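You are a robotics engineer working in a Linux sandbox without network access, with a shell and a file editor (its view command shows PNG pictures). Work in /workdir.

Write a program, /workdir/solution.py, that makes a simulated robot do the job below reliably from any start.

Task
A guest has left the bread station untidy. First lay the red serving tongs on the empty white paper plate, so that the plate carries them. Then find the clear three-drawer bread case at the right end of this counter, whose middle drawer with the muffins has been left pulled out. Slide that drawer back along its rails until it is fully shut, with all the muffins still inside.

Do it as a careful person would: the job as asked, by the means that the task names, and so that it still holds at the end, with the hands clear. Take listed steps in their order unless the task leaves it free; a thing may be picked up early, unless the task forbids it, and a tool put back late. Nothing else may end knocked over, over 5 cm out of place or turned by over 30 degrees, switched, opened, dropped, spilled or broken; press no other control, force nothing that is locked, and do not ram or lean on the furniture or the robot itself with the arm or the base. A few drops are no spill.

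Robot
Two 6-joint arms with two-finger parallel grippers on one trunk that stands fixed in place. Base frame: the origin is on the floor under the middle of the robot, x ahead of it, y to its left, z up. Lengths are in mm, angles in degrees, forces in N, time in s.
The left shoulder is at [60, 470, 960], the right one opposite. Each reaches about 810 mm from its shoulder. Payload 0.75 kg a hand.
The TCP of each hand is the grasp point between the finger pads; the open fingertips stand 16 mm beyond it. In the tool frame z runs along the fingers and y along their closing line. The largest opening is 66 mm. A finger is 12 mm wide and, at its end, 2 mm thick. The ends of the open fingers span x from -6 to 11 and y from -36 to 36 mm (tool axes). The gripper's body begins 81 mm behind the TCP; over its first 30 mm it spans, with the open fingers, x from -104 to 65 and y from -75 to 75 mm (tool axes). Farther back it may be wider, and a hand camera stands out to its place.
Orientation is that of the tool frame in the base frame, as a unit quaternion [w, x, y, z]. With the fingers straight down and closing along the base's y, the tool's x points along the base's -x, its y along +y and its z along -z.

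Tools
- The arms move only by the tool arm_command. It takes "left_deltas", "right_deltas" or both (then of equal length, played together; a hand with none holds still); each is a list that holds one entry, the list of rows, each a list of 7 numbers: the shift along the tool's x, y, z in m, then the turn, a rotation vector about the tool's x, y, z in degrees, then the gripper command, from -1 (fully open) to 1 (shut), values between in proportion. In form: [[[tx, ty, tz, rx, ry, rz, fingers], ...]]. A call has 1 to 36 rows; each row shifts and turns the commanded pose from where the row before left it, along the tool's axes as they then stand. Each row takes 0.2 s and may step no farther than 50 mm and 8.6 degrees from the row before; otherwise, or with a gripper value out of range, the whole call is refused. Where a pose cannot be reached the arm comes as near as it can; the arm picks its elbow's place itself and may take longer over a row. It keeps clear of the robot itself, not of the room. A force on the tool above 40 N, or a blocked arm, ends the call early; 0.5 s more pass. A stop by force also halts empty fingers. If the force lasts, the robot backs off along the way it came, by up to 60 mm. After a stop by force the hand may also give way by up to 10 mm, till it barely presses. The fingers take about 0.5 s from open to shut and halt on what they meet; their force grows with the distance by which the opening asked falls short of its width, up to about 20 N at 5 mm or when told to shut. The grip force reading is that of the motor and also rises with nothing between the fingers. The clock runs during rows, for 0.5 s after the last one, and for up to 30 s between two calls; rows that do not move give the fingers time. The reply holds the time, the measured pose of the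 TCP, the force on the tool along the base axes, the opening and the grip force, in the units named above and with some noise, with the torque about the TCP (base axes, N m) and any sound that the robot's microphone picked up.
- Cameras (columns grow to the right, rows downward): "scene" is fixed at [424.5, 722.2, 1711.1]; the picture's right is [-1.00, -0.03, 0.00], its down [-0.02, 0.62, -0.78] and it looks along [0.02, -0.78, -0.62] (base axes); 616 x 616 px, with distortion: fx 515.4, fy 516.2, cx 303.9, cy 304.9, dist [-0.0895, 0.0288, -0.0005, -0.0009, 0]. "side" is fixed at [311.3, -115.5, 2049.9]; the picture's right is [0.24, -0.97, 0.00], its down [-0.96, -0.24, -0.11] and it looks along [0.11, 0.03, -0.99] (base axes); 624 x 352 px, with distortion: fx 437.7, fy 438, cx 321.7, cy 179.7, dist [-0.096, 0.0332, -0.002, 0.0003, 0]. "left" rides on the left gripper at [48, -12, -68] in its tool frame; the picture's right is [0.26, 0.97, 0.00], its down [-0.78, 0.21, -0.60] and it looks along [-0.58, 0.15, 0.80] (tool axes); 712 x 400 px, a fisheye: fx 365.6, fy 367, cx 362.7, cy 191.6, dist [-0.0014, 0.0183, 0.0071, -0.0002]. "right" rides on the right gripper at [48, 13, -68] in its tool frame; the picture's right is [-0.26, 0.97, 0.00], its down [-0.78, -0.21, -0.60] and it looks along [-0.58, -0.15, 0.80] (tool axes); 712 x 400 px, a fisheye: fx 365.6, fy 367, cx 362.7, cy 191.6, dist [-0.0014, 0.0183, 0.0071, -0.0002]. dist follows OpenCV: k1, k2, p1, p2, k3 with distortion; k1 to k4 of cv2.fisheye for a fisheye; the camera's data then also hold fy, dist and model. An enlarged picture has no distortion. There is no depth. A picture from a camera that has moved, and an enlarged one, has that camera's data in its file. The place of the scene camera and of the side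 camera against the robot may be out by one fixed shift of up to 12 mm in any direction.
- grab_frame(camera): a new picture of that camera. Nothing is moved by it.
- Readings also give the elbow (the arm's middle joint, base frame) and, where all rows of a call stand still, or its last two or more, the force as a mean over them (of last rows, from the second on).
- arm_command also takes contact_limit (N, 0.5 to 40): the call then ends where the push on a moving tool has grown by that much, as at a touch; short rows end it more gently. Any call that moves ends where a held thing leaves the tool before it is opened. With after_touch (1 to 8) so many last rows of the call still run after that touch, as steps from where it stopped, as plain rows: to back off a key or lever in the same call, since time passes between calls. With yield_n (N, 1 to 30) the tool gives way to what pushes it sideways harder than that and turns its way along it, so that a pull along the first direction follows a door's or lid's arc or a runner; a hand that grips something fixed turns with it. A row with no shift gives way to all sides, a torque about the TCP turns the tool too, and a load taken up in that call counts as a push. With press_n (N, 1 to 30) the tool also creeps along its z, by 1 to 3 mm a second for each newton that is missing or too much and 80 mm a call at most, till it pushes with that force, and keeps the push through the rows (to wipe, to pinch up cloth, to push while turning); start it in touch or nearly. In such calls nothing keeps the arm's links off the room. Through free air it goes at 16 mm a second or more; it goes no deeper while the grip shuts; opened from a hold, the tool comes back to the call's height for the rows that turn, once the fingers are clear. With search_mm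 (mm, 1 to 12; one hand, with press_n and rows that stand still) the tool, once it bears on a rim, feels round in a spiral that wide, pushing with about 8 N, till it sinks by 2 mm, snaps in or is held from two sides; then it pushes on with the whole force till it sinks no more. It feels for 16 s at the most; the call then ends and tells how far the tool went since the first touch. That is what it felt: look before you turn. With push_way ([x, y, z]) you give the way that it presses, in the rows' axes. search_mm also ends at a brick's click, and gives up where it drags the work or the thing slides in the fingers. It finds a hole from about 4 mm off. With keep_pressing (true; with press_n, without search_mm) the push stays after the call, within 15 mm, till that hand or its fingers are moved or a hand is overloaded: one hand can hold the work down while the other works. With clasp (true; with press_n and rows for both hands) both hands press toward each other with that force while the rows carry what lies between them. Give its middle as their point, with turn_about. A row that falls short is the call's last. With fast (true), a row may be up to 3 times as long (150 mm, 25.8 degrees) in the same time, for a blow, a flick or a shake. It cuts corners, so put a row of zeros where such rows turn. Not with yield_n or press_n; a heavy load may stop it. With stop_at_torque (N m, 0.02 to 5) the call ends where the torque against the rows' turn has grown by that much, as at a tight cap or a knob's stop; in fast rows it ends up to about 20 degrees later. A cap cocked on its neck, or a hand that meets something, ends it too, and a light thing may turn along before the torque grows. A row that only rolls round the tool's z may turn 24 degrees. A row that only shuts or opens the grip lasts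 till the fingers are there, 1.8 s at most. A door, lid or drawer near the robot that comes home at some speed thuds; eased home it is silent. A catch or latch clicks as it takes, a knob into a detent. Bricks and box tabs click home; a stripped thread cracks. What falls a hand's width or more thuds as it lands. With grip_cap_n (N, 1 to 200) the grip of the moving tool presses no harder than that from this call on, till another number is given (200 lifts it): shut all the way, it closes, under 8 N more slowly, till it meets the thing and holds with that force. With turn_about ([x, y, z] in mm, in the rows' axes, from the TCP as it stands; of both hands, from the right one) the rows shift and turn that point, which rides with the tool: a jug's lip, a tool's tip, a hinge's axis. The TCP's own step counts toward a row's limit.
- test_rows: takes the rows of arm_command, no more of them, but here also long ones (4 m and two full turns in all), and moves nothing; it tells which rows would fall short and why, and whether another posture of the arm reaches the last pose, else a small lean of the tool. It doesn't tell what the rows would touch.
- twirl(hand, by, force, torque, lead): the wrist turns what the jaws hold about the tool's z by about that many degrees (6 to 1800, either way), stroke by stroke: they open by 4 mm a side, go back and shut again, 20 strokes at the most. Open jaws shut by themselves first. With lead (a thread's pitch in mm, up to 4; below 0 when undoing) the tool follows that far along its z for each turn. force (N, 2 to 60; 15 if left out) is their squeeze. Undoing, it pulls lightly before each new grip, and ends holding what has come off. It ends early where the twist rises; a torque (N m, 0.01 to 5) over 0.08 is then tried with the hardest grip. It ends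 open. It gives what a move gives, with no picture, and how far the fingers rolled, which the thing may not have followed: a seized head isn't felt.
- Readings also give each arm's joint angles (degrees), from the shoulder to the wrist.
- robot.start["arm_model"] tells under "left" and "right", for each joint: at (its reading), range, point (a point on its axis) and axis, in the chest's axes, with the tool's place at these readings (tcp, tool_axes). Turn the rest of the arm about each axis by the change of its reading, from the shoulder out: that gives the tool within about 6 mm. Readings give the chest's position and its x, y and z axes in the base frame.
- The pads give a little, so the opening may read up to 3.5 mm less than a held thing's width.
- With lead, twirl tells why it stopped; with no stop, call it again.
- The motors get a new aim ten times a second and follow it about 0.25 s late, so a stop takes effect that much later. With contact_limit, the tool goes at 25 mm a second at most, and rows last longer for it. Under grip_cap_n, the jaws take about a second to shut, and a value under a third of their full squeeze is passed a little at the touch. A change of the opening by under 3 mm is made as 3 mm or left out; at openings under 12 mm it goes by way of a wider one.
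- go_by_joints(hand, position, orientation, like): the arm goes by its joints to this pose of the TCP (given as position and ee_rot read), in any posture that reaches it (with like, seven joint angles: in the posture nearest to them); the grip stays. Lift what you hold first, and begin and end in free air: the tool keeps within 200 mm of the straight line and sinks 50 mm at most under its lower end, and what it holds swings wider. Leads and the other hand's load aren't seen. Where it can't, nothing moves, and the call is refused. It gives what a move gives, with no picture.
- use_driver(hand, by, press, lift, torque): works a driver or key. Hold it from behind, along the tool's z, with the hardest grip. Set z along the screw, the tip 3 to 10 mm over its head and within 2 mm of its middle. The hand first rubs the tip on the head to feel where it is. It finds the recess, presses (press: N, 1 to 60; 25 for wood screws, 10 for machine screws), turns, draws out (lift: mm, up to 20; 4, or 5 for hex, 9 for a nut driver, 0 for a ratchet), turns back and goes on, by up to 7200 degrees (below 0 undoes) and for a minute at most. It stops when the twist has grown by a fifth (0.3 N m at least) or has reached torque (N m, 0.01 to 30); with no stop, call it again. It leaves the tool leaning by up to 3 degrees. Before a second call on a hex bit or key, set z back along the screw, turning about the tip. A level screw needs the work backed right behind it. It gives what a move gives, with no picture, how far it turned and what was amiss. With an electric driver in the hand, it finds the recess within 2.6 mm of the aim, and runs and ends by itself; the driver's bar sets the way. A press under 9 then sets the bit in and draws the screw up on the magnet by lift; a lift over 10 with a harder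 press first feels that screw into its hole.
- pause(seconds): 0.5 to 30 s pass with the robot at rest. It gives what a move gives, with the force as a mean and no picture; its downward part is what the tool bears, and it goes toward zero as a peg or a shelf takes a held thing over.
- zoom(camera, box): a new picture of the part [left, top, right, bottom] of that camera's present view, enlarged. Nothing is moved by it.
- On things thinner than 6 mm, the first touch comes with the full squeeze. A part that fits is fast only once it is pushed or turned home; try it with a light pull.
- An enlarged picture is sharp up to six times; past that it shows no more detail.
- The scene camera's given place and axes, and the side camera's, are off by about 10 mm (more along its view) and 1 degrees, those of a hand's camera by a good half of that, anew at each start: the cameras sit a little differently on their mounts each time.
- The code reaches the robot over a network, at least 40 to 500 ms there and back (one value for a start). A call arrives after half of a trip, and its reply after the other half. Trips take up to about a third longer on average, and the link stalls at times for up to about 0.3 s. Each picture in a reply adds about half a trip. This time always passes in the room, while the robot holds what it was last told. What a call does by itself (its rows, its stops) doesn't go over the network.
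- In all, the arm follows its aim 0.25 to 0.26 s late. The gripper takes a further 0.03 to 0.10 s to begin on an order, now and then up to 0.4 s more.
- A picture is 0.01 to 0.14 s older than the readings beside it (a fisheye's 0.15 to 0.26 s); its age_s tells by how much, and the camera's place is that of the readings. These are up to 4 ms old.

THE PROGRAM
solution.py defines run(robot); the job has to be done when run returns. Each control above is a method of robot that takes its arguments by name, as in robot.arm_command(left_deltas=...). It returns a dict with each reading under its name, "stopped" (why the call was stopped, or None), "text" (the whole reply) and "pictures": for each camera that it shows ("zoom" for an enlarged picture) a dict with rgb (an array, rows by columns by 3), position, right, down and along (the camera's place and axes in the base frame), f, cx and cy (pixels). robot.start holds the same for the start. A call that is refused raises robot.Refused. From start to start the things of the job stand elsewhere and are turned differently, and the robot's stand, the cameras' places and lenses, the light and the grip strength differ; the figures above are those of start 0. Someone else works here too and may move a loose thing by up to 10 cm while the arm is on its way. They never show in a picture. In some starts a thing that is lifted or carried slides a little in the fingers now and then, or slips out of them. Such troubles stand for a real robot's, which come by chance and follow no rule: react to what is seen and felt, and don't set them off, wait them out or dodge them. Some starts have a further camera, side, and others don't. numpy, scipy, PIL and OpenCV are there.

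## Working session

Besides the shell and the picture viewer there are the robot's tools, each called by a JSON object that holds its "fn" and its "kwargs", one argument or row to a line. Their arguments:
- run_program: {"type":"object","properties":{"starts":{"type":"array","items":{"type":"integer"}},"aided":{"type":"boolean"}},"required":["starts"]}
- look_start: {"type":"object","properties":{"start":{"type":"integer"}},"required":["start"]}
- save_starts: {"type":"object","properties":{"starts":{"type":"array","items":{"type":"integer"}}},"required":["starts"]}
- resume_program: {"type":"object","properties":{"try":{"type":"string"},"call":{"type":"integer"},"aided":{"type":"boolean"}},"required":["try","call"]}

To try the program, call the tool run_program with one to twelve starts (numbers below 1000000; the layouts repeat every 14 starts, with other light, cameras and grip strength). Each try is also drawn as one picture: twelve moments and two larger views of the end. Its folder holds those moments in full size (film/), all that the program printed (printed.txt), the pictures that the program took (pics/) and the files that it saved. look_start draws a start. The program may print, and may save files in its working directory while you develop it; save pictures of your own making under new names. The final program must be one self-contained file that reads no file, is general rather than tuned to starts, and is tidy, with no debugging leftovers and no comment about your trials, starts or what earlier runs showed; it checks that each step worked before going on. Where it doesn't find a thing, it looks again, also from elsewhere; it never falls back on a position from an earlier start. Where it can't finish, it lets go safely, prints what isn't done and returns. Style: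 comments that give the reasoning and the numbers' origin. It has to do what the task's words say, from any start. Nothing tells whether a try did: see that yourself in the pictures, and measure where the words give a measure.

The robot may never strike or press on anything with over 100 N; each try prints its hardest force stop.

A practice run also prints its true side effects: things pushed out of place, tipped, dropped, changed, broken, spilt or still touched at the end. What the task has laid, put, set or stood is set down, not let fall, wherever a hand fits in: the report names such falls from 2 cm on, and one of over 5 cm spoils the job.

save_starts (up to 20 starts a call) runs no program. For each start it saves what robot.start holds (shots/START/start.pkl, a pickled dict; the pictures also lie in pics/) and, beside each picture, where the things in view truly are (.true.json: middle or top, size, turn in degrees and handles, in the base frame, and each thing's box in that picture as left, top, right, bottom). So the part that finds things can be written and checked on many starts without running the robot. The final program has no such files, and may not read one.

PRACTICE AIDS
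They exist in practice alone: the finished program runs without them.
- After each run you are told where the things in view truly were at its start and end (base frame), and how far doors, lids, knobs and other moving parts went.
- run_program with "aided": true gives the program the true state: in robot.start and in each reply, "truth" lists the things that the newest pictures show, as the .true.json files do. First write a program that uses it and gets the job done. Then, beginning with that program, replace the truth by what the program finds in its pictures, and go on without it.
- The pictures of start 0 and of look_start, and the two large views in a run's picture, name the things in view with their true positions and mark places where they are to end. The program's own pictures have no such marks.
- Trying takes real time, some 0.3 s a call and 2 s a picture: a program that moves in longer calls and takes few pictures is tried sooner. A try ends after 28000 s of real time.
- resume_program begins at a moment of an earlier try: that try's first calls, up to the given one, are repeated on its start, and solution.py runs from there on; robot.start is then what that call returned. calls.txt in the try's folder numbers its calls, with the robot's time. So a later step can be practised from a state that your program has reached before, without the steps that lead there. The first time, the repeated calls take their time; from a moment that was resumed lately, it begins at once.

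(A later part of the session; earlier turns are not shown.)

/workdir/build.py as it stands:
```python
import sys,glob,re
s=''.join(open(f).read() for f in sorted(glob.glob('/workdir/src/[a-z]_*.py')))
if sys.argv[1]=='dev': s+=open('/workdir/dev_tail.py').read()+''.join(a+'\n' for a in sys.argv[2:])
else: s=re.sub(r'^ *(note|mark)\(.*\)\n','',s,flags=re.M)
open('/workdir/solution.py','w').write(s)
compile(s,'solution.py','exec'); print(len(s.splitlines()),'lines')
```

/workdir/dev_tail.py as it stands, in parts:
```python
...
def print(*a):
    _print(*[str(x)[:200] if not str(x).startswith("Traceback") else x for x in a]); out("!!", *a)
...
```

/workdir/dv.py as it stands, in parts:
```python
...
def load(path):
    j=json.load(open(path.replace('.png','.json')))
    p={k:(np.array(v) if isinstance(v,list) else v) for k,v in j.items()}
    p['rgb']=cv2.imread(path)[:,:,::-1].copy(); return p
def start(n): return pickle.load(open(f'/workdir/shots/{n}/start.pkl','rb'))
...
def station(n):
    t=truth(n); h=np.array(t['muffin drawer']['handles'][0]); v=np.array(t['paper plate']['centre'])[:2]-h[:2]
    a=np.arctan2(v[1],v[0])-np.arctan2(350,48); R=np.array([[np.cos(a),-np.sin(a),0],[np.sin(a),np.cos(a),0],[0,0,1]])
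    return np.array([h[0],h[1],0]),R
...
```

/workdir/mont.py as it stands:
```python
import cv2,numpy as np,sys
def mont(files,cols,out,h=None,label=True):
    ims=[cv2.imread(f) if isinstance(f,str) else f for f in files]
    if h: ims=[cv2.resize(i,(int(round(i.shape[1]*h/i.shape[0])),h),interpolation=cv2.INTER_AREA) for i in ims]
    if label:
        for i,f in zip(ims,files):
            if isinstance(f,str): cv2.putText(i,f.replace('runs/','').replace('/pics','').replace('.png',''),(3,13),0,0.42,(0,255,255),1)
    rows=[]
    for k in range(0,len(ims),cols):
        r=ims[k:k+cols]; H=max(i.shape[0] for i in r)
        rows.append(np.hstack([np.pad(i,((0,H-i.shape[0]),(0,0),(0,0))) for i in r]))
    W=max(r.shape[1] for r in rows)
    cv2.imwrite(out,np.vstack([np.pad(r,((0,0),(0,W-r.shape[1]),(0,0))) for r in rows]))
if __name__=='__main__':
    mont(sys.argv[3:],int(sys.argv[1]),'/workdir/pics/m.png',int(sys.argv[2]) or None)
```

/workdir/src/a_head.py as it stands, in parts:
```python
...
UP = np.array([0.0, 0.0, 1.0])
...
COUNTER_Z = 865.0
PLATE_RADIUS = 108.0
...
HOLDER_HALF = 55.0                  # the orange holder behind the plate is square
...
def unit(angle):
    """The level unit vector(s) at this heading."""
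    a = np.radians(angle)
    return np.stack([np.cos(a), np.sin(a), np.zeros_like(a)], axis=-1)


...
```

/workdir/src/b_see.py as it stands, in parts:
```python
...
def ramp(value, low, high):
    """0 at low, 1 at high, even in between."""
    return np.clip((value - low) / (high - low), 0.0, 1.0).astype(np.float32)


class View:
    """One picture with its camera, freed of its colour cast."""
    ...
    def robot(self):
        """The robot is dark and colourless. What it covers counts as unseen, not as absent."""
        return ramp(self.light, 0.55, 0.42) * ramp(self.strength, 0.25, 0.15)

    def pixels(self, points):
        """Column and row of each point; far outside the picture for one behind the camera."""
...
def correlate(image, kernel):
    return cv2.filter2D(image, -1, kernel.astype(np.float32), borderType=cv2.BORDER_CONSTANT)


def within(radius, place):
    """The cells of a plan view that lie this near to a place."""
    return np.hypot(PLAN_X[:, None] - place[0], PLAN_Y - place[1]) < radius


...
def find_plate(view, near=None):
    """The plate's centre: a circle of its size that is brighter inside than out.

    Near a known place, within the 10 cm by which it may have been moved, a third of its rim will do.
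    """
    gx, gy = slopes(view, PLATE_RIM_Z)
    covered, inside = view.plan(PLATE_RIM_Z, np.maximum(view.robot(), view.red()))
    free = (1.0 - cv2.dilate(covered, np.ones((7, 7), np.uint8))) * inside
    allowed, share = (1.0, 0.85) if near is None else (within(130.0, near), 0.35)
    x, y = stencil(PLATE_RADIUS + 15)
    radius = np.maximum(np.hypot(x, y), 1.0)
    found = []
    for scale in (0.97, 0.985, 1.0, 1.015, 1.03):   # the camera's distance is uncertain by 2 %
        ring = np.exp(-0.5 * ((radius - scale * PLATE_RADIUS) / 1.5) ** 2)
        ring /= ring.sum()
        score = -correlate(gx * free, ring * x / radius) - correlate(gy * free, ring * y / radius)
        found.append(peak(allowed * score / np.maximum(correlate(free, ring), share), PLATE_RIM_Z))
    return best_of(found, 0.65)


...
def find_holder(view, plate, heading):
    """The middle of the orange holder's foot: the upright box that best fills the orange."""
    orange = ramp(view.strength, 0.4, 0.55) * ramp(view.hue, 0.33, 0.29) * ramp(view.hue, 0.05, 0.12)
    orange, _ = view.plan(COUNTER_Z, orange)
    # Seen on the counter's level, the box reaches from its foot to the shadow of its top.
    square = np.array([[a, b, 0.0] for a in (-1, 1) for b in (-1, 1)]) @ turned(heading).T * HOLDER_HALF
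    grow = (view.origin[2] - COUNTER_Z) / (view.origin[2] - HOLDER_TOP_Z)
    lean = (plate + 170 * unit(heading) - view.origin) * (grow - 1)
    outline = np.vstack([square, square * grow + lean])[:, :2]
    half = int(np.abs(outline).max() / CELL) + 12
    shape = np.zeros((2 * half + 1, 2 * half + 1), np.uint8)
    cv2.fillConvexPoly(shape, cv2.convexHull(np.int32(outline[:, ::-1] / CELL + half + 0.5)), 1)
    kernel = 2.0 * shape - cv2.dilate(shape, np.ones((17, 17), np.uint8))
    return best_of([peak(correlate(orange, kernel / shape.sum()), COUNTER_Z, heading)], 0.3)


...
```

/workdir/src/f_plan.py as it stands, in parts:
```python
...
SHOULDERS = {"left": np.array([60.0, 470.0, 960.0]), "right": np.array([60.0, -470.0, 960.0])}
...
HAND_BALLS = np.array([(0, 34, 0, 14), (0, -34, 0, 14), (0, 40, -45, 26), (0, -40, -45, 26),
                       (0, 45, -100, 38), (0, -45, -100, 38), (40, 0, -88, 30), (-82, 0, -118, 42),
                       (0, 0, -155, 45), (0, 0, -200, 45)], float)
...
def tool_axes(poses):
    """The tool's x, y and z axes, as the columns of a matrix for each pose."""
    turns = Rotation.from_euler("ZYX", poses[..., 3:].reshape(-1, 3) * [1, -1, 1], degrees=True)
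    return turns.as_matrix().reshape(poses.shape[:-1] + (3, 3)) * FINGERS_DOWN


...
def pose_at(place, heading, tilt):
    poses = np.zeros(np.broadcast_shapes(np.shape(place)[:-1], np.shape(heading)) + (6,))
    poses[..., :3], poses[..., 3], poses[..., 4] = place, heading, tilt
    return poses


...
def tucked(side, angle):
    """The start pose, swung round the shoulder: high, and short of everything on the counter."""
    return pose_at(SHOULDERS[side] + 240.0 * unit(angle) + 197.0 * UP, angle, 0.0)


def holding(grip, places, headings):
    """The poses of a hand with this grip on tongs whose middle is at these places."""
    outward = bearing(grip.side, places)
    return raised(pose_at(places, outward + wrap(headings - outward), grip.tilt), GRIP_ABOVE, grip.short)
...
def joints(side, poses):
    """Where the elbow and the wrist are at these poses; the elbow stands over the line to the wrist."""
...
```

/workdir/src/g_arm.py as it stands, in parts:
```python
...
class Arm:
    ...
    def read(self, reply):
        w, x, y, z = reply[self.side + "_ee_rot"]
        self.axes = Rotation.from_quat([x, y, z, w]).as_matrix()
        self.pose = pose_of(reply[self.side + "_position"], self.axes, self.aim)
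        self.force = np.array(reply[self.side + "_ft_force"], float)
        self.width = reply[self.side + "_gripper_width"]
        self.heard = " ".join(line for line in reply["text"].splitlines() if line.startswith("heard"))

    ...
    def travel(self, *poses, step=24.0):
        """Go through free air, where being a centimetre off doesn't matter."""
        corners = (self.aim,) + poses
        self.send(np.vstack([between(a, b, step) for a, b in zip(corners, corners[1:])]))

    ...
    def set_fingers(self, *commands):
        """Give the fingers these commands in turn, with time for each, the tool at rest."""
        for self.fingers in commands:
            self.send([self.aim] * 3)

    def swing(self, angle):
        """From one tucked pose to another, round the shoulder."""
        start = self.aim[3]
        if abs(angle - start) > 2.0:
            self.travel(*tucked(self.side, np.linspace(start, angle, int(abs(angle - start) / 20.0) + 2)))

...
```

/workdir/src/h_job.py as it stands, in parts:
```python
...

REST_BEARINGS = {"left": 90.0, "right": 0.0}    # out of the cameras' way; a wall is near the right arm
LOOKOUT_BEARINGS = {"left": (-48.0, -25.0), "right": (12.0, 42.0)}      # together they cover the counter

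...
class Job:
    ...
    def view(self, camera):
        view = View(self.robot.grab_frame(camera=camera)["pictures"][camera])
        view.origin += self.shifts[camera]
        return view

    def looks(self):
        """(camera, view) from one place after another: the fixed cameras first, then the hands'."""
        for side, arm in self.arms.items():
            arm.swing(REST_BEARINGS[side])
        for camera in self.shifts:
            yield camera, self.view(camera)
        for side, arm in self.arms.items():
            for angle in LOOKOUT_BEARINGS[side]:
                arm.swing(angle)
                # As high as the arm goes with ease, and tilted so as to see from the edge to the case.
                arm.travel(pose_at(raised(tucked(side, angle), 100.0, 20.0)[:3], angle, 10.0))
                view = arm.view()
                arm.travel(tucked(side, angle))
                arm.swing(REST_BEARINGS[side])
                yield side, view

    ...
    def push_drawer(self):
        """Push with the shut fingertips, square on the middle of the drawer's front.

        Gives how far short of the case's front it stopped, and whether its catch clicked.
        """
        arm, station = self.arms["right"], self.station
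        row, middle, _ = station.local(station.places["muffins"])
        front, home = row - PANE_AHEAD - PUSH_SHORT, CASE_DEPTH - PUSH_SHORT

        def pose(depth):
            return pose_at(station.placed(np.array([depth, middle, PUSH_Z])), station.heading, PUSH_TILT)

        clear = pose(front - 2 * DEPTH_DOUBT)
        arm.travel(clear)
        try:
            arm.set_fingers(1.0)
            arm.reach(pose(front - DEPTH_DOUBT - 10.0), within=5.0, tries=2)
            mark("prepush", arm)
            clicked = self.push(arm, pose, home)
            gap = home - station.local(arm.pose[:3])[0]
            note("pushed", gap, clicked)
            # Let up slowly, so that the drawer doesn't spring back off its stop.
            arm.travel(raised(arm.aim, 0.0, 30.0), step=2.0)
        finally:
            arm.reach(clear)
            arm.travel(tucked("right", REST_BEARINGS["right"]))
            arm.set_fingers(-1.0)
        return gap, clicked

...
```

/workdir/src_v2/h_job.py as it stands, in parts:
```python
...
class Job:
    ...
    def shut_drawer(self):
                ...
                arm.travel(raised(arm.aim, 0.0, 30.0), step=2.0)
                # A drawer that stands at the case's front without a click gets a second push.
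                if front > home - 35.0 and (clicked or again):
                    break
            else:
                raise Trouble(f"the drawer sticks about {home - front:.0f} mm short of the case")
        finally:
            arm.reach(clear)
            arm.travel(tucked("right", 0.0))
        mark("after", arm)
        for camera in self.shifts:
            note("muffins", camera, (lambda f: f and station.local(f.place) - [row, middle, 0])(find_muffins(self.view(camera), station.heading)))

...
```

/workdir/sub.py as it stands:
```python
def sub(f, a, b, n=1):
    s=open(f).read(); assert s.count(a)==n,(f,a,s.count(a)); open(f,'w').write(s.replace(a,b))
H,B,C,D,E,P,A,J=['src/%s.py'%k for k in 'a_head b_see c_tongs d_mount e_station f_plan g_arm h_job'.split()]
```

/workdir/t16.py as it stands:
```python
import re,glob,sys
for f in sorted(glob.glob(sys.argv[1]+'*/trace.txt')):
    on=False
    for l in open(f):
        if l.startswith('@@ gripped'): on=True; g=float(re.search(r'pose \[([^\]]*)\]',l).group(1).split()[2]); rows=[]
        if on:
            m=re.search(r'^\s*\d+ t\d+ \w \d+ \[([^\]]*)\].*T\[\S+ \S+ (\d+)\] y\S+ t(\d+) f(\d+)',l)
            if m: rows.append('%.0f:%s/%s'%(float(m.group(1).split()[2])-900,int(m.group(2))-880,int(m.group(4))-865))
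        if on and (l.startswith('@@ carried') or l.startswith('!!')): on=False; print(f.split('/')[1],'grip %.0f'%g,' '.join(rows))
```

View /workdir/shots/49/pics/000_scene.png

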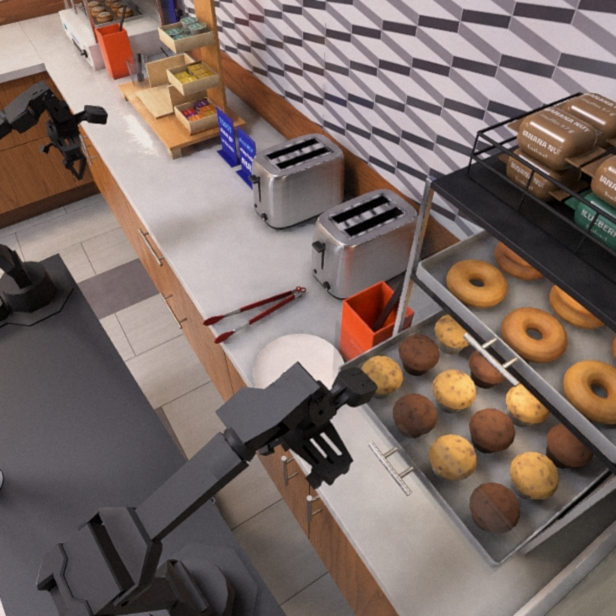

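```bash
cd /workdir && python3 - <<'EOF'
from dv import *
from mont import mont
def note(*a): pass
exec(''.join(open(f).read() for f in sorted(glob.glob('src/[a-f]_*.py'))))
np.set_printoptions(precision=0,suppress=True,linewidth=200)
D=pickle.load(open('cams.pkl','rb'))
print([(n,((SHOULDERS['right']-o)@R)[:2].round().tolist()) for n,c,o,R,t,h in D[:14]])
ims=[]
for n in (11,39,53):
    S=start(n); o,R=station(n); v=View(S['pictures']['scene']); im=cv2.resize(S['pictures']['scene']['rgb'][:,:,::-1],None,fx=2,fy=2,interpolation=cv2.INTER_CUBIC)
    for y,col in ((-280,(0,255,0)),(-340,(0,0,255))):
        for z in (865,):
            uv=(v.pixels(np.array([o+R@[x,y,z] for x in np.linspace(-700,200,30)]))*2+.5).astype(np.int32); cv2.polylines(im,[uv],False,col,1)
    for p in ([17,-470,1263],[60,-470,960],[-63,-470,1263]):
        cv2.circle(im,tuple((v.pixels(np.array(p,float))*2).astype(int)),3,(0,255,255),-1)
    c=(v.pixels(np.array([200,-470,1050.]))*2).astype(int); im=np.pad(im,((400,400),(400,400),(0,0)))[c[1]+400-230:c[1]+400+230,c[0]+400-230:c[0]+400+230]
    ims.append(im)
mont(ims,3,'pics/m.png')
EOF
```

```text
[(0, [-401.0, -126.0]), (1, [-420.0, -110.0]), (2, [-449.0, -130.0]), (3, [-352.0, -74.0]), (4, [-354.0, -123.0]), (5, [-434.0, -57.0]), (6, [-433.0, -93.0]), (7, [-361.0, 46.0]), (8, [-379.0, -96.0]), (9, [-373.0, -150.0]), (10, [-343.0, -87.0]), (11, [-396.0, -131.0]), (12, [-454.0, -68.0]), (13, [-422.0, -100.0])]
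```

View /workdir/pics/m.png

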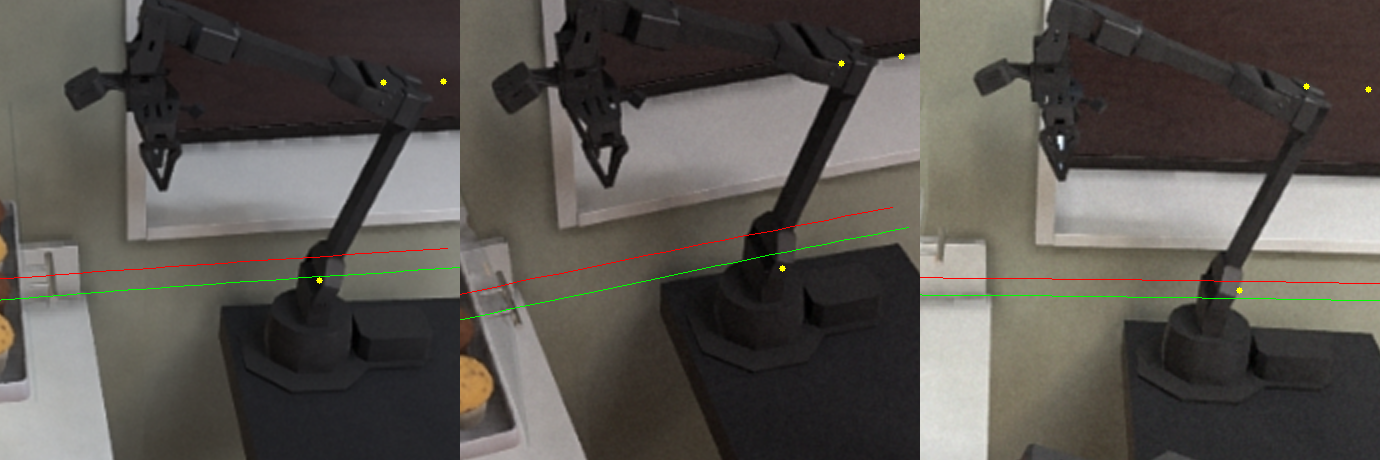

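```bash
cd /workdir && python3 - <<'EOF'
from sub import *
sub(P,'''    """The start pose, swung round the shoulder: high, and short of everything on the counter."""
    return pose_at(SHOULDERS[side] + 240.0 * unit(angle) + 197.0 * UP, angle, 0.0)
''','''    """The start pose, swung round the shoulder: high, and short of everything on the counter.

    Sideways it reaches 8 cm farther, which keeps the elbow from the wall beside the robot.
    """
    radius = 240.0 + 80.0 * ramp(np.abs(angle), 25.0, 70.0)
    return pose_at(SHOULDERS[side] + radius[..., None] * unit(angle) + 197.0 * UP, angle, 0.0)
''')
sub(J,'''REST_BEARINGS = {"left": 90.0, "right": 0.0}    # out of the cameras' way; a wall is near the right arm
LOOKOUT''','''REST_BEARING = 90.0         # pointing left, an arm hides nothing on the counter from a fixed camera
LOOKOUT''')
sub(J,'''        for side, arm in self.arms.items():
            arm.swing(REST_BEARINGS[side])
''','''        for arm in self.arms.values():
            arm.swing(REST_BEARING)
''')
sub(J,"arm.swing(REST_BEARINGS[side])","arm.swing(REST_BEARING)")
sub(J,'''        arm.travel(clear)
        try:''','''        arm.swing(0.0)
        arm.travel(clear)
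        try:''')
sub(J,'''tucked("right", REST_BEARINGS["right"]))
            arm.set_fingers(-1.0)
''','''tucked("right", 0.0))
            arm.set_fingers(-1.0)
        arm.swing(REST_BEARING)
''')
EOF
cat > t20.py <<'EOF'
from dv import *
import sys
def note(*a): pass
exec(''.join(open(f).read() for f in sorted(glob.glob('src/[a-f]_*.py'))))
_peak=peak; EX=[None,0]
def peak(score,z,heading=0.): return _peak(score*~within(EX[1],EX[0]) if EX[0] is not None else score,z,heading)
def best_of(f,l): return max(f,key=lambda f:f.score)
out={k:[] for k in 'PHM'}
for n in map(int,sys.argv[1:]):
    S=start(n); o,R=station(n); hd=np.degrees(np.arctan2(R[1,0],R[0,0])); pl=o+R@[48,350,882]
    for cam in ('scene','side'):
        v=View(S['pictures'][cam])
        EX[:]=pl,110; out['P'].append((round(find_plate(v).score,2),n,cam))
        EX[:]=o+R@[218,300,0],200; out['H'].append((round(find_holder(v,pl,hd).score,2),n,cam))
for k in 'PH': print(k,sorted(out[k])[::-1][:5])
EOF
export OMP_NUM_THREADS=1 OPENBLAS_NUM_THREADS=1
python3 t20.py $(seq 0 2 98) & python3 t20.py $(seq 1 2 99); wait
python3 - <<'EOF'
from dv import *
def note(*a): pass
exec(''.join(open(f).read() for f in sorted(glob.glob('src/[a-f]_*.py'))))
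D=pickle.load(open('cams.pkl','rb'))
def balls(side,pose):
    ax=tool_axes(pose); e,w=joints(side,pose)
    p=np.vstack([pose[:3]+HAND_BALLS[:,:3]@ax.T,np.linspace(w,e,8),np.linspace(e,SHOULDERS[side],8)])
    return p,np.r_[HAND_BALLS[:,3],[35]*16]
for side in SHOULDERS:
    p,r=balls(side,tucked(side,90.)); G=[]
    for n,cams,o,R,t,h in D:
        q=np.array([o+R@[x,y,870] for x in (-63,50) for y in range(200,800,50)])
        for cn,c in cams.items():
            d=q-c; d/=np.linalg.norm(d,axis=1,keepdims=True); v=p-c
            G.append((round((np.linalg.norm(np.cross(v[None],d[:,None]),axis=-1)-r).min()),n,cn))
    print(side,sorted(G)[:4])
EOF
```

```text
P [(0.54, 29, 'side'), (0.52, 51, 'side'), (0.52, 33, 'scene'), (0.51, 95, 'side'), (0.51, 93, 'side')]
H [(0.5, 45, 'scene'), (0.49, 41, 'scene'), (0.45, 87, 'scene'), (0.44, 1, 'scene'), (0.4, 63, 'scene')]
P [(0.5, 44, 'side'), (0.5, 6, 'side'), (0.49, 86, 'side'), (0.49, 82, 'scene'), (0.49, 68, 'side')]
H [(0.57, 20, 'scene'), (0.46, 10, 'scene'), (0.45, 82, 'scene'), (0.43, 36, 'scene'), (0.43, 24, 'scene')]
left [(150, 89, 'scene'), (154, 45, 'scene'), (163, 4, 'scene'), (171, 23, 'scene')]
right [(91, 33, 'scene'), (95, 25, 'scene'), (112, 3, 'side'), (112, 81, 'side')]
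```

```bash
cd /workdir && python3 - <<'EOF'
from sub import *
sub(B,"return best_of(found, 0.65)","return best_of(found, 0.59 if near is None else 0.65)")
sub(B,'''"""The middle of the orange holder's foot: the upright box that best fills the orange."""''','''"""The middle of the holder's foot: the upright box that best fills the orange behind the plate."""''')
sub(B,'''    lean = (plate + 170 * unit(heading) - view.origin) * (grow - 1)
''','''    behind = plate + (PLATE_RADIUS + HOLDER_HALF) * unit(heading)
    lean = (behind - view.origin) * (grow - 1)
''')
sub(B,'''    return best_of([peak(correlate(orange, kernel / shape.sum()), COUNTER_Z, heading)], 0.3)
''','''    # Farther off there is wood of much the same colour. From the right, the drawer hides half the box.
    score = within(180.0, behind) * correlate(orange, kernel / shape.sum())
    return best_of([peak(score, COUNTER_Z, heading)], 0.22)
''')
EOF
export OMP_NUM_THREADS=1 OPENBLAS_NUM_THREADS=1
python3 t20.py $(seq 0 2 98) & python3 t20.py $(seq 1 2 99); wait; python3 build.py dev
```

```text
P [(0.54, 29, 'side'), (0.52, 51, 'side'), (0.52, 33, 'scene'), (0.51, 95, 'side'), (0.51, 93, 'side')]
H [(0.44, 1, 'scene'), (0.4, 63, 'scene'), (0.36, 79, 'scene'), (0.36, 59, 'scene'), (0.35, 41, 'scene')]
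P [(0.5, 44, 'side'), (0.5, 6, 'side'), (0.49, 86, 'side'), (0.49, 82, 'scene'), (0.49, 68, 'side')]
H [(0.45, 82, 'scene'), (0.42, 60, 'scene'), (0.4, 90, 'scene'), (0.39, 4, 'scene'), (0.37, 88, 'scene')]
1277 lines
```

{"fn": "run_program", "kwargs": {
  "starts": [49,70,45,89,20,33,77,86,60,97],
  "aided": true
}}

```text
start 49: the program ran to its end; ended at 186 s after 97 calls; force stops 0; side effects: none; picture: runs/015_start49/film.png
truly, at the start (base frame, mm): roll tongs middle [512.0, -4.0, 880.0], turned 174.0 degrees; paper plate middle [492.0, -200.0, 873.0], turned -95.0 degrees; muffin drawer middle [553.0, -556.0, 1096.0], slid to 150.0 (shut 0.0, open 230.0); muffin middle [508.0, -506.0, 1104.0], turned 172.0 degrees; muffin middle [515.0, -415.0, 1104.0], turned 129.0 degrees; muffin middle [501.0, -597.0, 1104.0], turned 8.0 degrees; muffin middle [493.0, -691.0, 1104.0], turned -17.0 degrees; muffin middle [595.0, -515.0, 1104.0], turned 68.0 degrees; muffin middle [603.0, -422.0, 1104.0], turned 43.0 degrees; muffin middle [589.0, -605.0, 1104.0], turned 82.0 degrees; muffin middle [580.0, -698.0, 1104.0], turned -119.0 degrees; muffin middle [685.0, -520.0, 1104.0], turned 92.0 degrees; bagel middle [661.0, -566.0, 1273.0]; bagel middle [674.0, -445.0, 1273.0]; muffin middle [691.0, -429.0, 1104.0], turned 156.0 degrees; muffin middle [676.0, -613.0, 1104.0], turned 92.0 degrees
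truly, at the end (base frame, mm): roll tongs middle [485.0, -225.0, 897.0], turned -159.0 degrees; paper plate middle [492.0, -200.0, 873.0], turned -95.0 degrees; muffin drawer middle [702.0, -568.0, 1096.0], slid to -0.0 (shut 0.0, open 230.0)
truly, parts that move: muffin drawer slides from 0 (shut) to 230 (open) mm: 150 at the start, -0 to 150 on the way, -0 at the end; bagel toaster browning dial turns from 0 (shut) to 250 (open) degrees: 100 at the start, 100 to 100 on the way, 100 at the end; bagel toaster lever slides from 0 (shut) to 76 (open) mm: -0 at the start, -0 to -0 on the way, -0 at the end; bread toaster browning dial turns from 0 (shut) to 250 (open) degrees: 100 at the start, 100 to 100 on the way, 100 at the end; bagel toaster cancel button slides from 0 (shut) to 2 (open) mm: -0 at the start, -0 to -0 on the way, -0 at the end; bread toaster lever slides from 0 (shut) to 76 (open) mm: -0 at the start, -0 to -0 on the way, -0 at the end; bread cupboard door turns from 0 (shut) to 100 (open) degrees: 0 at the start, 0 to 0 on the way, 0 at the end; bagel drawer slides from 0 (shut) to 230 (open) mm: -0 at the start, -0 to -0 on the way, -0 at the end
Done: the tongs lie on the plate and the drawer is shut.
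cpu 18

start 70: the program ran to its end; ended at 185 s after 100 calls; force stops 0; side effects: none; picture: runs/015_start70/film.png
truly, at the start (base frame, mm): roll tongs middle [520.0, 246.0, 880.0], turned -165.0 degrees; paper plate middle [516.0, -1.0, 873.0], turned -91.0 degrees; muffin drawer middle [600.0, -353.0, 1096.0], slid to 150.0 (shut 0.0, open 230.0); muffin middle [548.0, -491.0, 1104.0], turned -13.0 degrees; muffin middle [551.0, -397.0, 1104.0], turned 11.0 degrees; muffin middle [552.0, -306.0, 1104.0], turned 176.0 degrees; muffin middle [636.0, -492.0, 1104.0], turned -116.0 degrees; muffin middle [639.0, -399.0, 1104.0], turned 85.0 degrees; muffin middle [553.0, -215.0, 1104.0], turned 133.0 degrees; muffin middle [640.0, -309.0, 1104.0], turned 72.0 degrees; bagel middle [708.0, -474.0, 1273.0]; muffin middle [641.0, -216.0, 1104.0], turned 47.0 degrees; muffin middle [726.0, -493.0, 1104.0], turned -87.0 degrees; muffin middle [727.0, -401.0, 1104.0], turned 95.0 degrees; bagel middle [709.0, -356.0, 1273.0]
truly, at the end (base frame, mm): roll tongs middle [506.0, 25.0, 893.0], turned 105.0 degrees; paper plate middle [514.0, -2.0, 873.0], turned -89.0 degrees; muffin drawer middle [750.0, -356.0, 1096.0], slid to -0.0 (shut 0.0, open 230.0)
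truly, parts that move: muffin drawer slides from 0 (shut) to 230 (open) mm: 150 at the start, -0 to 150 on the way, -0 at the end; bagel toaster browning dial turns from 0 (shut) to 250 (open) degrees: 100 at the start, 100 to 100 on the way, 100 at the end; bagel toaster cancel button slides from 0 (shut) to 2 (open) mm: -0 at the start, -0 to -0 on the way, -0 at the end; bagel toaster lever slides from 0 (shut) to 76 (open) mm: -0 at the start, -0 to -0 on the way, -0 at the end; bread toaster browning dial turns from 0 (shut) to 250 (open) degrees: 100 at the start, 100 to 100 on the way, 100 at the end; bread toaster lever slides from 0 (shut) to 76 (open) mm: -0 at the start, -0 to -0 on the way, -0 at the end; bagel drawer slides from 0 (shut) to 230 (open) mm: -0 at the start, -0 to -0 on the way, -0 at the end
Done: the tongs lie on the plate and the drawer is shut.
cpu 13

start 45: the program ran to its end; ended at 184 s after 101 calls; force stops 0; side effects: none; picture: runs/015_start45/film.png
truly, at the start (base frame, mm): roll tongs middle [453.0, 281.0, 878.0], turned -36.0 degrees; paper plate middle [460.0, -46.0, 873.0], turned -90.0 degrees; muffin drawer middle [549.0, -396.0, 1096.0], slid to 150.0 (shut 0.0, open 230.0); muffin middle [501.0, -441.0, 1104.0], turned 12.0 degrees; muffin middle [499.0, -535.0, 1104.0], turned -12.0 degrees; muffin middle [500.0, -350.0, 1104.0], turned 176.0 degrees; muffin middle [589.0, -442.0, 1104.0], turned 86.0 degrees; muffin middle [500.0, -259.0, 1104.0], turned 134.0 degrees; muffin middle [587.0, -535.0, 1104.0], turned -115.0 degrees; muffin middle [588.0, -352.0, 1104.0], turned 73.0 degrees; muffin middle [588.0, -259.0, 1104.0], turned 48.0 degrees; bagel middle [659.0, -516.0, 1273.0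]; muffin middle [676.0, -443.0, 1104.0], turned 96.0 degrees; bagel middle [658.0, -398.0, 1273.0]; muffin middle [676.0, -534.0, 1104.0], turned -86.0 degrees; muffin middle [677.0, -350.0, 1104.0], turned 97.0 degrees
truly, at the end (base frame, mm): roll tongs middle [474.0, -55.0, 894.0], turned -59.0 degrees; paper plate middle [458.0, -50.0, 873.0], turned -93.0 degrees; muffin drawer middle [699.0, -397.0, 1096.0], slid to -0.0 (shut 0.0, open 230.0)
truly, parts that move: muffin drawer slides from 0 (shut) to 230 (open) mm: 150 at the start, -0 to 150 on the way, -0 at the end; bread toaster browning dial turns from 0 (shut) to 250 (open) degrees: 100 at the start, 100 to 100 on the way, 100 at the end; bagel toaster browning dial turns from 0 (shut) to 250 (open) degrees: 100 at the start, 100 to 100 on the way, 100 at the end; bread toaster cancel button slides from 0 (shut) to 2 (open) mm: -0 at the start, -0 to -0 on the way, -0 at the end; bagel toaster cancel button slides from 0 (shut) to 2 (open) mm: -0 at the start, -0 to -0 on the way, -0 at the end; bread toaster lever slides from 0 (shut) to 76 (open) mm: -0 at the start, -0 to -0 on the way, -0 at the end; bagel toaster lever slides from 0 (shut) to 76 (open) mm: -0 at the start, -0 to -0 on the way, -0 at the end; bread cupboard door turns from 0 (shut) to 100 (open) degrees: 0 at the start, 0 to 0 on the way, 0 at the end
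Done: the tongs lie on the plate and the drawer is shut.
cpu 13

start 89: the program ran to its end; ended at 225 s after 116 calls; force stops 0; side effects: none; picture: runs/015_start89/film.png
truly, at the start (base frame, mm): roll tongs middle [487.0, 247.0, 880.0], turned 64.0 degrees; paper plate middle [522.0, -40.0, 873.0], turned -87.0 degrees; muffin drawer middle [628.0, -386.0, 1096.0], slid to 150.0 (shut 0.0, open 230.0); muffin middle [582.0, -433.0, 1104.0], turned 15.0 degrees; muffin middle [585.0, -527.0, 1104.0], turned -10.0 degrees; muffin middle [577.0, -342.0, 1104.0], turned 179.0 degrees; muffin middle [573.0, -251.0, 1104.0], turned 136.0 degrees; muffin middle [670.0, -430.0, 1104.0], turned 89.0 degrees; muffin middle [673.0, -523.0, 1104.0], turned -112.0 degrees; muffin middle [665.0, -339.0, 1104.0], turned 75.0 degrees; muffin middle [661.0, -246.0, 1104.0], turned 50.0 degrees
truly, at the end (base frame, mm): roll tongs middle [487.0, -11.0, 891.0], turned 123.0 degrees; paper plate middle [524.0, -39.0, 873.0], turned -89.0 degrees; muffin drawer middle [778.0, -379.0, 1096.0], slid to -0.0 (shut 0.0, open 230.0)
truly, parts that move: muffin drawer slides from 0 (shut) to 230 (open) mm: 150 at the start, -0 to 150 on the way, -0 at the end; bread toaster browning dial turns from 0 (shut) to 250 (open) degrees: 100 at the start, 100 to 100 on the way, 100 at the end; bagel toaster browning dial turns from 0 (shut) to 250 (open) degrees: 100 at the start, 100 to 100 on the way, 100 at the end; bread toaster cancel button slides from 0 (shut) to 2 (open) mm: -0 at the start, -0 to -0 on the way, -0 at the end; bagel toaster lever slides from 0 (shut) to 76 (open) mm: -0 at the start, -0 to -0 on the way, -0 at the end; bread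 toaster lever slides from 0 (shut) to 76 (open) mm: -0 at the start, -0 to -0 on the way, -0 at the end; bagel toaster cancel button slides from 0 (shut) to 2 (open) mm: -0 at the start, -0 to -0 on the way, -0 at the end; bagel drawer slides from 0 (shut) to 230 (open) mm: -0 at the start, -0 to -0 on the way, -0 at the end
Done: the tongs lie on the plate and the drawer is shut.
cpu 14

start 20: the program ran to its end; ended at 200 s after 107 calls; force stops 0; side effects: none; picture: runs/015_start20/film.png
truly, at the start (base frame, mm): roll tongs middle [505.0, 322.0, 880.0], turned 40.0 degrees; paper plate middle [490.0, 22.0, 873.0], turned -84.0 degrees; muffin drawer middle [616.0, -317.0, 1096.0], slid to 150.0 (shut 0.0, open 230.0); muffin middle [582.0, -460.0, 1104.0], turned -6.0 degrees; muffin middle [573.0, -367.0, 1104.0], turned 18.0 degrees; muffin middle [562.0, -276.0, 1104.0], turned -177.0 degrees; muffin middle [669.0, -451.0, 1104.0], turned -109.0 degrees; muffin middle [660.0, -358.0, 1104.0], turned 92.0 degrees; muffin middle [553.0, -186.0, 1104.0], turned 140.0 degrees; muffin middle [650.0, -268.0, 1104.0], turned 79.0 degrees; bread toaster browning dial middle [628.0, 539.0, 903.0], turned to 100.0 degrees (shut 0.0, open 250.0)
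truly, at the end (base frame, mm): roll tongs middle [511.0, -9.0, 893.0], turned -78.0 degrees; paper plate middle [493.0, 21.0, 873.0], turned -82.0 degrees; muffin drawer middle [765.0, -301.0, 1096.0], slid to -0.0 (shut 0.0, open 230.0)
truly, parts that move: muffin drawer slides from 0 (shut) to 230 (open) mm: 150 at the start, -0 to 150 on the way, -0 at the end; bread toaster browning dial turns from 0 (shut) to 250 (open) degrees: 100 at the start, 100 to 100 on the way, 100 at the end; bagel toaster browning dial turns from 0 (shut) to 250 (open) degrees: 100 at the start, 100 to 100 on the way, 100 at the end; bagel toaster lever slides from 0 (shut) to 76 (open) mm: -0 at the start, -0 to -0 on the way, -0 at the end; bagel toaster cancel button slides from 0 (shut) to 2 (open) mm: -0 at the start, -0 to -0 on the way, -0 at the end; bread toaster lever slides from 0 (shut) to 76 (open) mm: -0 at the start, -0 to -0 on the way, -0 at the end; bread toaster cancel button slides from 0 (shut) to 2 (open) mm: -0 at the start, -0 to -0 on the way, -0 at the end; bagel drawer slides from 0 (shut) to 230 (open) mm: -0 at the start, -0 to -0 on the way, -0 at the end
Done: the tongs lie on the plate and the drawer is shut.
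cpu 18

start 33: the program ran to its end; ended at 176 s after 109 calls; force stops 0; side effects: none; picture: runs/015_start33/film.png
truly, at the start (base frame, mm): roll tongs middle [487.0, 247.0, 880.0], turned 64.0 degrees; paper plate middle [522.0, -40.0, 873.0], turned -87.0 degrees; muffin drawer middle [628.0, -386.0, 1096.0], slid to 150.0 (shut 0.0, open 230.0); muffin middle [582.0, -433.0, 1104.0], turned 15.0 degrees; muffin middle [585.0, -527.0, 1104.0], turned -10.0 degrees; muffin middle [577.0, -342.0, 1104.0], turned 179.0 degrees; muffin middle [573.0, -251.0, 1104.0], turned 136.0 degrees; muffin middle [670.0, -430.0, 1104.0], turned 89.0 degrees; muffin middle [673.0, -523.0, 1104.0], turned -112.0 degrees; muffin middle [665.0, -339.0, 1104.0], turned 75.0 degrees; muffin middle [661.0, -246.0, 1104.0], turned 50.0 degrees
truly, at the end (base frame, mm): roll tongs middle [478.0, -19.0, 892.0], turned 121.0 degrees; paper plate middle [523.0, -42.0, 873.0], turned -87.0 degrees; muffin drawer middle [778.0, -379.0, 1096.0], slid to -0.0 (shut 0.0, open 230.0)
truly, parts that move: muffin drawer slides from 0 (shut) to 230 (open) mm: 150 at the start, 0 to 150 on the way, -0 at the end; bread toaster browning dial turns from 0 (shut) to 250 (open) degrees: 100 at the start, 100 to 100 on the way, 100 at the end; bagel toaster browning dial turns from 0 (shut) to 250 (open) degrees: 100 at the start, 100 to 100 on the way, 100 at the end; bagel toaster lever slides from 0 (shut) to 76 (open) mm: -0 at the start, -0 to -0 on the way, -0 at the end; bread toaster lever slides from 0 (shut) to 76 (open) mm: -0 at the start, -0 to -0 on the way, -0 at the end; bagel toaster cancel button slides from 0 (shut) to 2 (open) mm: -0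 at the start, -0 to -0 on the way, -0 at the end; bagel drawer slides from 0 (shut) to 230 (open) mm: -0 at the start, -0 to -0 on the way, -0 at the end
Done: the tongs lie on the plate and the drawer is shut.
cpu 12

start 77: the program ran to its end; ended at 181 s after 103 calls; force stops 0; side effects: none; picture: runs/015_start77/film.png
truly, at the start (base frame, mm): roll tongs middle [512.0, -4.0, 880.0], turned 174.0 degrees; paper plate middle [492.0, -200.0, 873.0], turned -95.0 degrees; muffin drawer middle [553.0, -556.0, 1096.0], slid to 150.0 (shut 0.0, open 230.0); muffin middle [508.0, -506.0, 1104.0], turned 172.0 degrees; muffin middle [515.0, -415.0, 1104.0], turned 129.0 degrees; muffin middle [501.0, -597.0, 1104.0], turned 8.0 degrees; muffin middle [493.0, -691.0, 1104.0], turned -17.0 degrees; muffin middle [595.0, -515.0, 1104.0], turned 68.0 degrees; muffin middle [603.0, -422.0, 1104.0], turned 43.0 degrees; muffin middle [589.0, -605.0, 1104.0], turned 82.0 degrees; muffin middle [580.0, -698.0, 1104.0], turned -119.0 degrees; muffin middle [685.0, -520.0, 1104.0], turned 92.0 degrees; bagel middle [661.0, -566.0, 1273.0]; bagel middle [674.0, -445.0, 1273.0]; muffin middle [691.0, -429.0, 1104.0], turned 156.0 degrees; muffin middle [676.0, -613.0, 1104.0], turned 92.0 degrees
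truly, at the end (base frame, mm): roll tongs middle [480.0, -220.0, 897.0], turned -159.0 degrees; paper plate middle [493.0, -203.0, 873.0], turned -93.0 degrees; muffin drawer middle [702.0, -568.0, 1096.0], slid to -0.0 (shut 0.0, open 230.0)
truly, parts that move: muffin drawer slides from 0 (shut) to 230 (open) mm: 150 at the start, -0 to 150 on the way, -0 at the end; bagel toaster browning dial turns from 0 (shut) to 250 (open) degrees: 100 at the start, 100 to 100 on the way, 100 at the end; bagel toaster lever slides from 0 (shut) to 76 (open) mm: -0 at the start, -0 to -0 on the way, -0 at the end; bread toaster browning dial turns from 0 (shut) to 250 (open) degrees: 100 at the start, 100 to 100 on the way, 100 at the end; bagel toaster cancel button slides from 0 (shut) to 2 (open) mm: -0 at the start, -0 to -0 on the way, -0 at the end; bread toaster cancel button slides from 0 (shut) to 2 (open) mm: -0 at the start, -0 to -0 on the way, -0 at the end; bread toaster lever slides from 0 (shut) to 76 (open) mm: -0 at the start, -0 to -0 on the way, -0 at the end; bread cupboard door turns from 0 (shut) to 100 (open) degrees: 0 at the start, 0 to 0 on the way, 0 at the end
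Done: the tongs lie on the plate and the drawer is shut.
cpu 16

start 86: the program ran to its end; ended at 185 s after 97 calls; force stops 0; side effects: none; picture: runs/015_start86/film.png
truly, at the start (base frame, mm): roll tongs middle [591.0, 187.0, 880.0], turned 174.0 degrees; paper plate middle [564.0, 3.0, 873.0], turned -91.0 degrees; muffin drawer middle [648.0, -348.0, 1096.0], slid to 150.0 (shut 0.0, open 230.0); muffin middle [597.0, -487.0, 1104.0], turned -13.0 degrees; muffin middle [600.0, -393.0, 1104.0], turned 11.0 degrees; muffin middle [600.0, -301.0, 1104.0], turned 176.0 degrees; muffin middle [685.0, -488.0, 1104.0], turned -116.0 degrees; muffin middle [687.0, -395.0, 1104.0], turned 85.0 degrees; muffin middle [601.0, -210.0, 1104.0], turned 133.0 degrees; muffin middle [688.0, -304.0, 1104.0], turned 72.0 degrees
truly, at the end (base frame, mm): roll tongs middle [538.0, 3.0, 897.0], turned 131.0 degrees; paper plate middle [565.0, 5.0, 873.0], turned -93.0 degrees; muffin drawer middle [798.0, -351.0, 1096.0], slid to -0.0 (shut 0.0, open 230.0)
truly, parts that move: muffin drawer slides from 0 (shut) to 230 (open) mm: 150 at the start, -0 to 150 on the way, -0 at the end; bagel toaster browning dial turns from 0 (shut) to 250 (open) degrees: 100 at the start, 100 to 100 on the way, 100 at the end; bagel toaster lever slides from 0 (shut) to 76 (open) mm: -0 at the start, -0 to -0 on the way, -0 at the end; bread toaster browning dial turns from 0 (shut) to 250 (open) degrees: 100 at the start, 100 to 100 on the way, 100 at the end; bread toaster cancel button slides from 0 (shut) to 2 (open) mm: -0 at the start, -0 to -0 on the way, -0 at the end; bagel toaster cancel button slides from 0 (shut) to 2 (open) mm: -0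 at the start, -0 to -0 on the way, -0 at the end; bread toaster lever slides from 0 (shut) to 76 (open) mm: -0 at the start, -0 to -0 on the way, -0 at the end; bread cupboard door turns from 0 (shut) to 100 (open) degrees: 0 at the start, 0 to 0 on the way, 0 at the end
Done: the tongs lie on the plate and the drawer is shut.
cpu 10

start 60: the program ran to its end; ended at 184 s after 98 calls; force stops 0; side effects: none; picture: runs/015_start60/film.png
truly, at the start (base frame, mm): roll tongs middle [506.0, 266.0, 880.0], turned -108.0 degrees; paper plate middle [481.0, -13.0, 873.0], turned -92.0 degrees; muffin drawer middle [557.0, -367.0, 1096.0], slid to 150.0 (shut 0.0, open 230.0); muffin middle [502.0, -504.0, 1104.0], turned -14.0 degrees; muffin middle [507.0, -410.0, 1104.0], turned 10.0 degrees; muffin middle [509.0, -319.0, 1104.0], turned 174.0 degrees; muffin middle [590.0, -507.0, 1104.0], turned -117.0 degrees; muffin middle [594.0, -414.0, 1104.0], turned 84.0 degrees; muffin middle [513.0, -228.0, 1104.0], turned 131.0 degrees; muffin middle [597.0, -324.0, 1104.0], turned 71.0 degrees; bagel middle [662.0, -490.0, 1273.0]; muffin middle [679.0, -509.0, 1104.0], turned -88.0 degrees; muffin middle [601.0, -231.0, 1104.0], turned 46.0 degrees; muffin middle [682.0, -418.0, 1104.0], turned 94.0 degrees; bagel middle [665.0, -372.0, 1273.0]; muffin middle [687.0, -326.0, 1104.0], turned 95.0 degrees
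truly, at the end (base frame, mm): roll tongs middle [502.0, -21.0, 894.0], turned -70.0 degrees; paper plate middle [484.0, -14.0, 873.0], turned -91.0 degrees; muffin drawer middle [707.0, -373.0, 1096.0], slid to -0.0 (shut 0.0, open 230.0)
truly, parts that move: muffin drawer slides from 0 (shut) to 230 (open) mm: 150 at the start, -0 to 150 on the way, -0 at the end; bread toaster browning dial turns from 0 (shut) to 250 (open) degrees: 100 at the start, 100 to 100 on the way, 100 at the end; bagel toaster cancel button slides from 0 (shut) to 2 (open) mm: -0 at the start, -0 to -0 on the way, -0 at the end; bagel toaster browning dial turns from 0 (shut) to 250 (open) degrees: 100 at the start, 100 to 100 on the way, 100 at the end; bread toaster lever slides from 0 (shut) to 76 (open) mm: -0 at the start, -0 to -0 on the way, -0 at the end; bagel toaster lever slides from 0 (shut) to 76 (open) mm: -0 at the start, -0 to -0 on the way, -0 at the end; bagel drawer slides from 0 (shut) to 230 (open) mm: -0 at the start, -0 to -0 on the way, -0 at the end
Done: the tongs lie on the plate and the drawer is shut.
cpu 11

start 97: the program ran to its end; ended at 188 s after 93 calls; force stops 0; side effects: none; picture: runs/015_start97/film.png
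truly, at the start (base frame, mm): roll tongs middle [493.0, 253.0, 880.0], turned -98.0 degrees; paper plate middle [529.0, -19.0, 873.0], turned -90.0 degrees; muffin drawer middle [619.0, -369.0, 1096.0], slid to 150.0 (shut 0.0, open 230.0); muffin middle [570.0, -508.0, 1104.0], turned -12.0 degrees; muffin middle [571.0, -414.0, 1104.0], turned 12.0 degrees; muffin middle [570.0, -323.0, 1104.0], turned 177.0 degrees; muffin middle [658.0, -508.0, 1104.0], turned -115.0 degrees; muffin middle [570.0, -232.0, 1104.0], turned 134.0 degrees; muffin middle [659.0, -415.0, 1104.0], turned 86.0 degrees; muffin middle [658.0, -324.0, 1104.0], turned 73.0 degrees; muffin middle [658.0, -232.0, 1104.0], turned 48.0 degrees; bagel middle [730.0, -488.0, 1273.0]
truly, at the end (base frame, mm): roll tongs middle [559.0, -9.0, 894.0], turned -62.0 degrees; paper plate middle [532.0, -19.0, 873.0], turned -89.0 degrees; muffin drawer middle [769.0, -369.0, 1096.0], slid to -0.0 (shut 0.0, open 230.0)
truly, parts that move: muffin drawer slides from 0 (shut) to 230 (open) mm: 150 at the start, -0 to 150 on the way, -0 at the end; bread toaster browning dial turns from 0 (shut) to 250 (open) degrees: 100 at the start, 100 to 100 on the way, 100 at the end; bagel toaster cancel button slides from 0 (shut) to 2 (open) mm: -0 at the start, -0 to -0 on the way, -0 at the end; bagel toaster browning dial turns from 0 (shut) to 250 (open) degrees: 100 at the start, 100 to 100 on the way, 100 at the end; bread toaster lever slides from 0 (shut) to 76 (open) mm: -0 at the start, -0 to -0 on the way, -0 at the end; bagel toaster lever slides from 0 (shut) to 76 (open) mm: -0 at the start, -0 to -0 on the way, -0 at the end; bread cupboard door turns from 0 (shut) to 100 (open) degrees: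 0 at the start, 0 to 0 on the way, 0 at the end; bagel drawer slides from 0 (shut) to 230 (open) mm: -0 at the start, -0 to -0 on the way, -0 at the end
Done: the tongs lie on the plate and the drawer is shut.
cpu 13
```

```bash
cd /workdir && cat > t21.py <<'EOF'
import re,glob,sys
import numpy as np
for f in sorted(glob.glob(sys.argv[1]+'*/trace.txt')):
    L=open(f).read().splitlines(); ev=[]; last=None; grip=False; lastP=None; Ts=None
    for l in L:
        if l.startswith('@@ bottom'): grip=True
        if l.startswith('@@ opened'): grip=False; last=None
        m=re.search(r'T\[(\S+), (\S+), (\d+)\] y(\S+) t(\d+) f(\d+)',l)
        if m:
            t=np.array(list(map(int,m.groups()))); Ts=t
            if last is not None and not grip and np.hypot(*(t-last)[:2])>15: ev.append('Tmoved%s'%(t-last)[[0,1,3]])
            last=t
        m=re.search(r'P\[(\S+), (\S+), (\d+)\]',l)
        if m:
            p=np.array(list(map(int,m.groups())))
            if lastP is not None and np.hypot(*(p-lastP)[:2])>6: ev.append('Pmoved%s'%(p-lastP))
            lastP=p
        if l.startswith('!! Try'): ev.append(l[17:60])
    g=lambda k,i:[l.split()[i] for l in L if l.startswith('## '+k)]
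    ties=[re.search(r'\((\S+) (\S+)',l) for l in L if l.startswith('## tie')]
    print(f.split('/')[1][4:],'hands',''.join(g('hand',2)),'min',min(g('hand',3),default=''),'ties',' '.join(m.group(1)[1:] if m else '-' for m in ties),'off',[int(float(x)) for x in g('tongs',-1)],'gap',g('pushed',2),g('pushed',3),'' if Ts is None else 'z%d t%d f%d'%(Ts[2],Ts[4],Ts[5]),'thud' if 'thud' in ''.join(L) else '',' '.join(ev))
EOF
python3 t21.py runs/015; python3 t21.py runs/008 | grep moved | cut -c1-250; python3 t16.py runs/015
```

```text
start20 hands 0012 min 0.97 ties .96 .93 .66 off [302, 13, 13] gap ['-8.27'] ['True'] z894 t2 f874  
start33 hands 0012 min 0.99 ties .94 .92 .95 off [258, 26, 26] gap ['-21.32'] ['True'] z892 t1 f875  
start45 hands 0012 min 0.97 ties .97 .88 .94 off [358, 9, 9] gap ['3.16'] ['True'] z894 t2 f875  
start49 hands 012 min 0.99 ties .96 .91 .89 off [199, 1, 0] gap ['3.79'] ['True'] z897 t0 f882  
start60 hands 012 min 0.99 ties .86 .94 .94 off [303, 4, 4] gap ['-0.26'] ['True'] z894 t2 f875  
start70 hands 0012 min 0.99 ties .97 .92 .93 off [249, 16, 16] gap ['-0.09'] ['True'] z894 t2 f874  
start77 hands 0122 min 0.99 ties .96 .95 .96 off [216, 0, 0] gap ['1.71'] ['True'] z897 t0 f882  
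start86 hands 012 min 0.98 ties .97 .95 .92 off [215, 8, 8] gap ['-1.48'] ['True'] z897 t0 f882  
start89 hands 001012 min 0.99 ties .96 .96 .94 .94 off [276, 24, 23] gap ['-17.12'] ['True'] z891 t0 f876  Tmoved[24 54 -7]
start97 hands 012 min 0.99 ties .90 .70 .71 off [278, 22, 16] gap ['8.61'] ['True'] z893 t2 f875  
start12 hands 012012 min 0.98 ties .89 .93 .59 .75 off [250, 13] gap ['1.17'] ['True'] z894 t2 f874  Tmoved[-11  96  -4]
start7 hands 001012012012220012012012 min 0.98 ties .96 .97 .96 .94 .96 .96 .96 .95 .97 .94 .95 .97 .95 .95 off [219, 217, 287, 287, 286, 273, 183, 9] gap ['-3.75'] ['True'] z896 t6 f874  the tongs call for another grip. Tmoved[  36   88 -329] the le
015_start20 grip 888 29:41/39 34:47/43 35:48/44 35:48/44 28:42/38 36:50/45 26:40/37 26:39/31 27:41/33 26:40/33 27:41/33 27:40/34
015_start33 grip 877 12:36/34 16:40/37 15:39/38 15:39/39 19:42/41 27:50/50 15:37/36 16:36/34 13:33/30
015_start45 grip 884 26:38/32 40:51/43 24:36/35 24:36/35 22:34/33 23:34/33 21:33/32 22:34/33 22:34/34 20:31/25
015_start49 grip 884 2:17/17 17:32/29 24:40/35 22:38/34 26:40/38 26:41/38 24:38/35 25:38/37
015_start60 grip 887 26:39/37 29:42/38 28:41/37 28:41/38 35:47/45 25:38/33 25:37/32 25:37/33 26:38/34
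015_start70 grip 881 18:38/35 23:44/39 19:40/36 18:40/36 31:54/45 24:47/39 20:42/37 21:42/38 20:40/37 19:38/32
015_start77 grip 883 2:18/17 18:35/32 26:43/38 27:44/40 27:42/40 24:39/38 26:40/39
015_start86 grip 890 16:25/25 28:38/33 34:43/37 30:38/33 29:39/32 27:37/31 51:62/49 27:37/31 29:38/32
015_start89 grip 877 13:37/35 18:42/40 20:43/41 15:39/38 15:38/37 27:50/50 21:43/43 16:38/36 14:35/32 15:35/33
015_start97 grip 888 27:38/38 30:42/41 37:48/47 31:41/40 28:37/27 27:37/25 25:34/23 26:35/24 27:36/24
```

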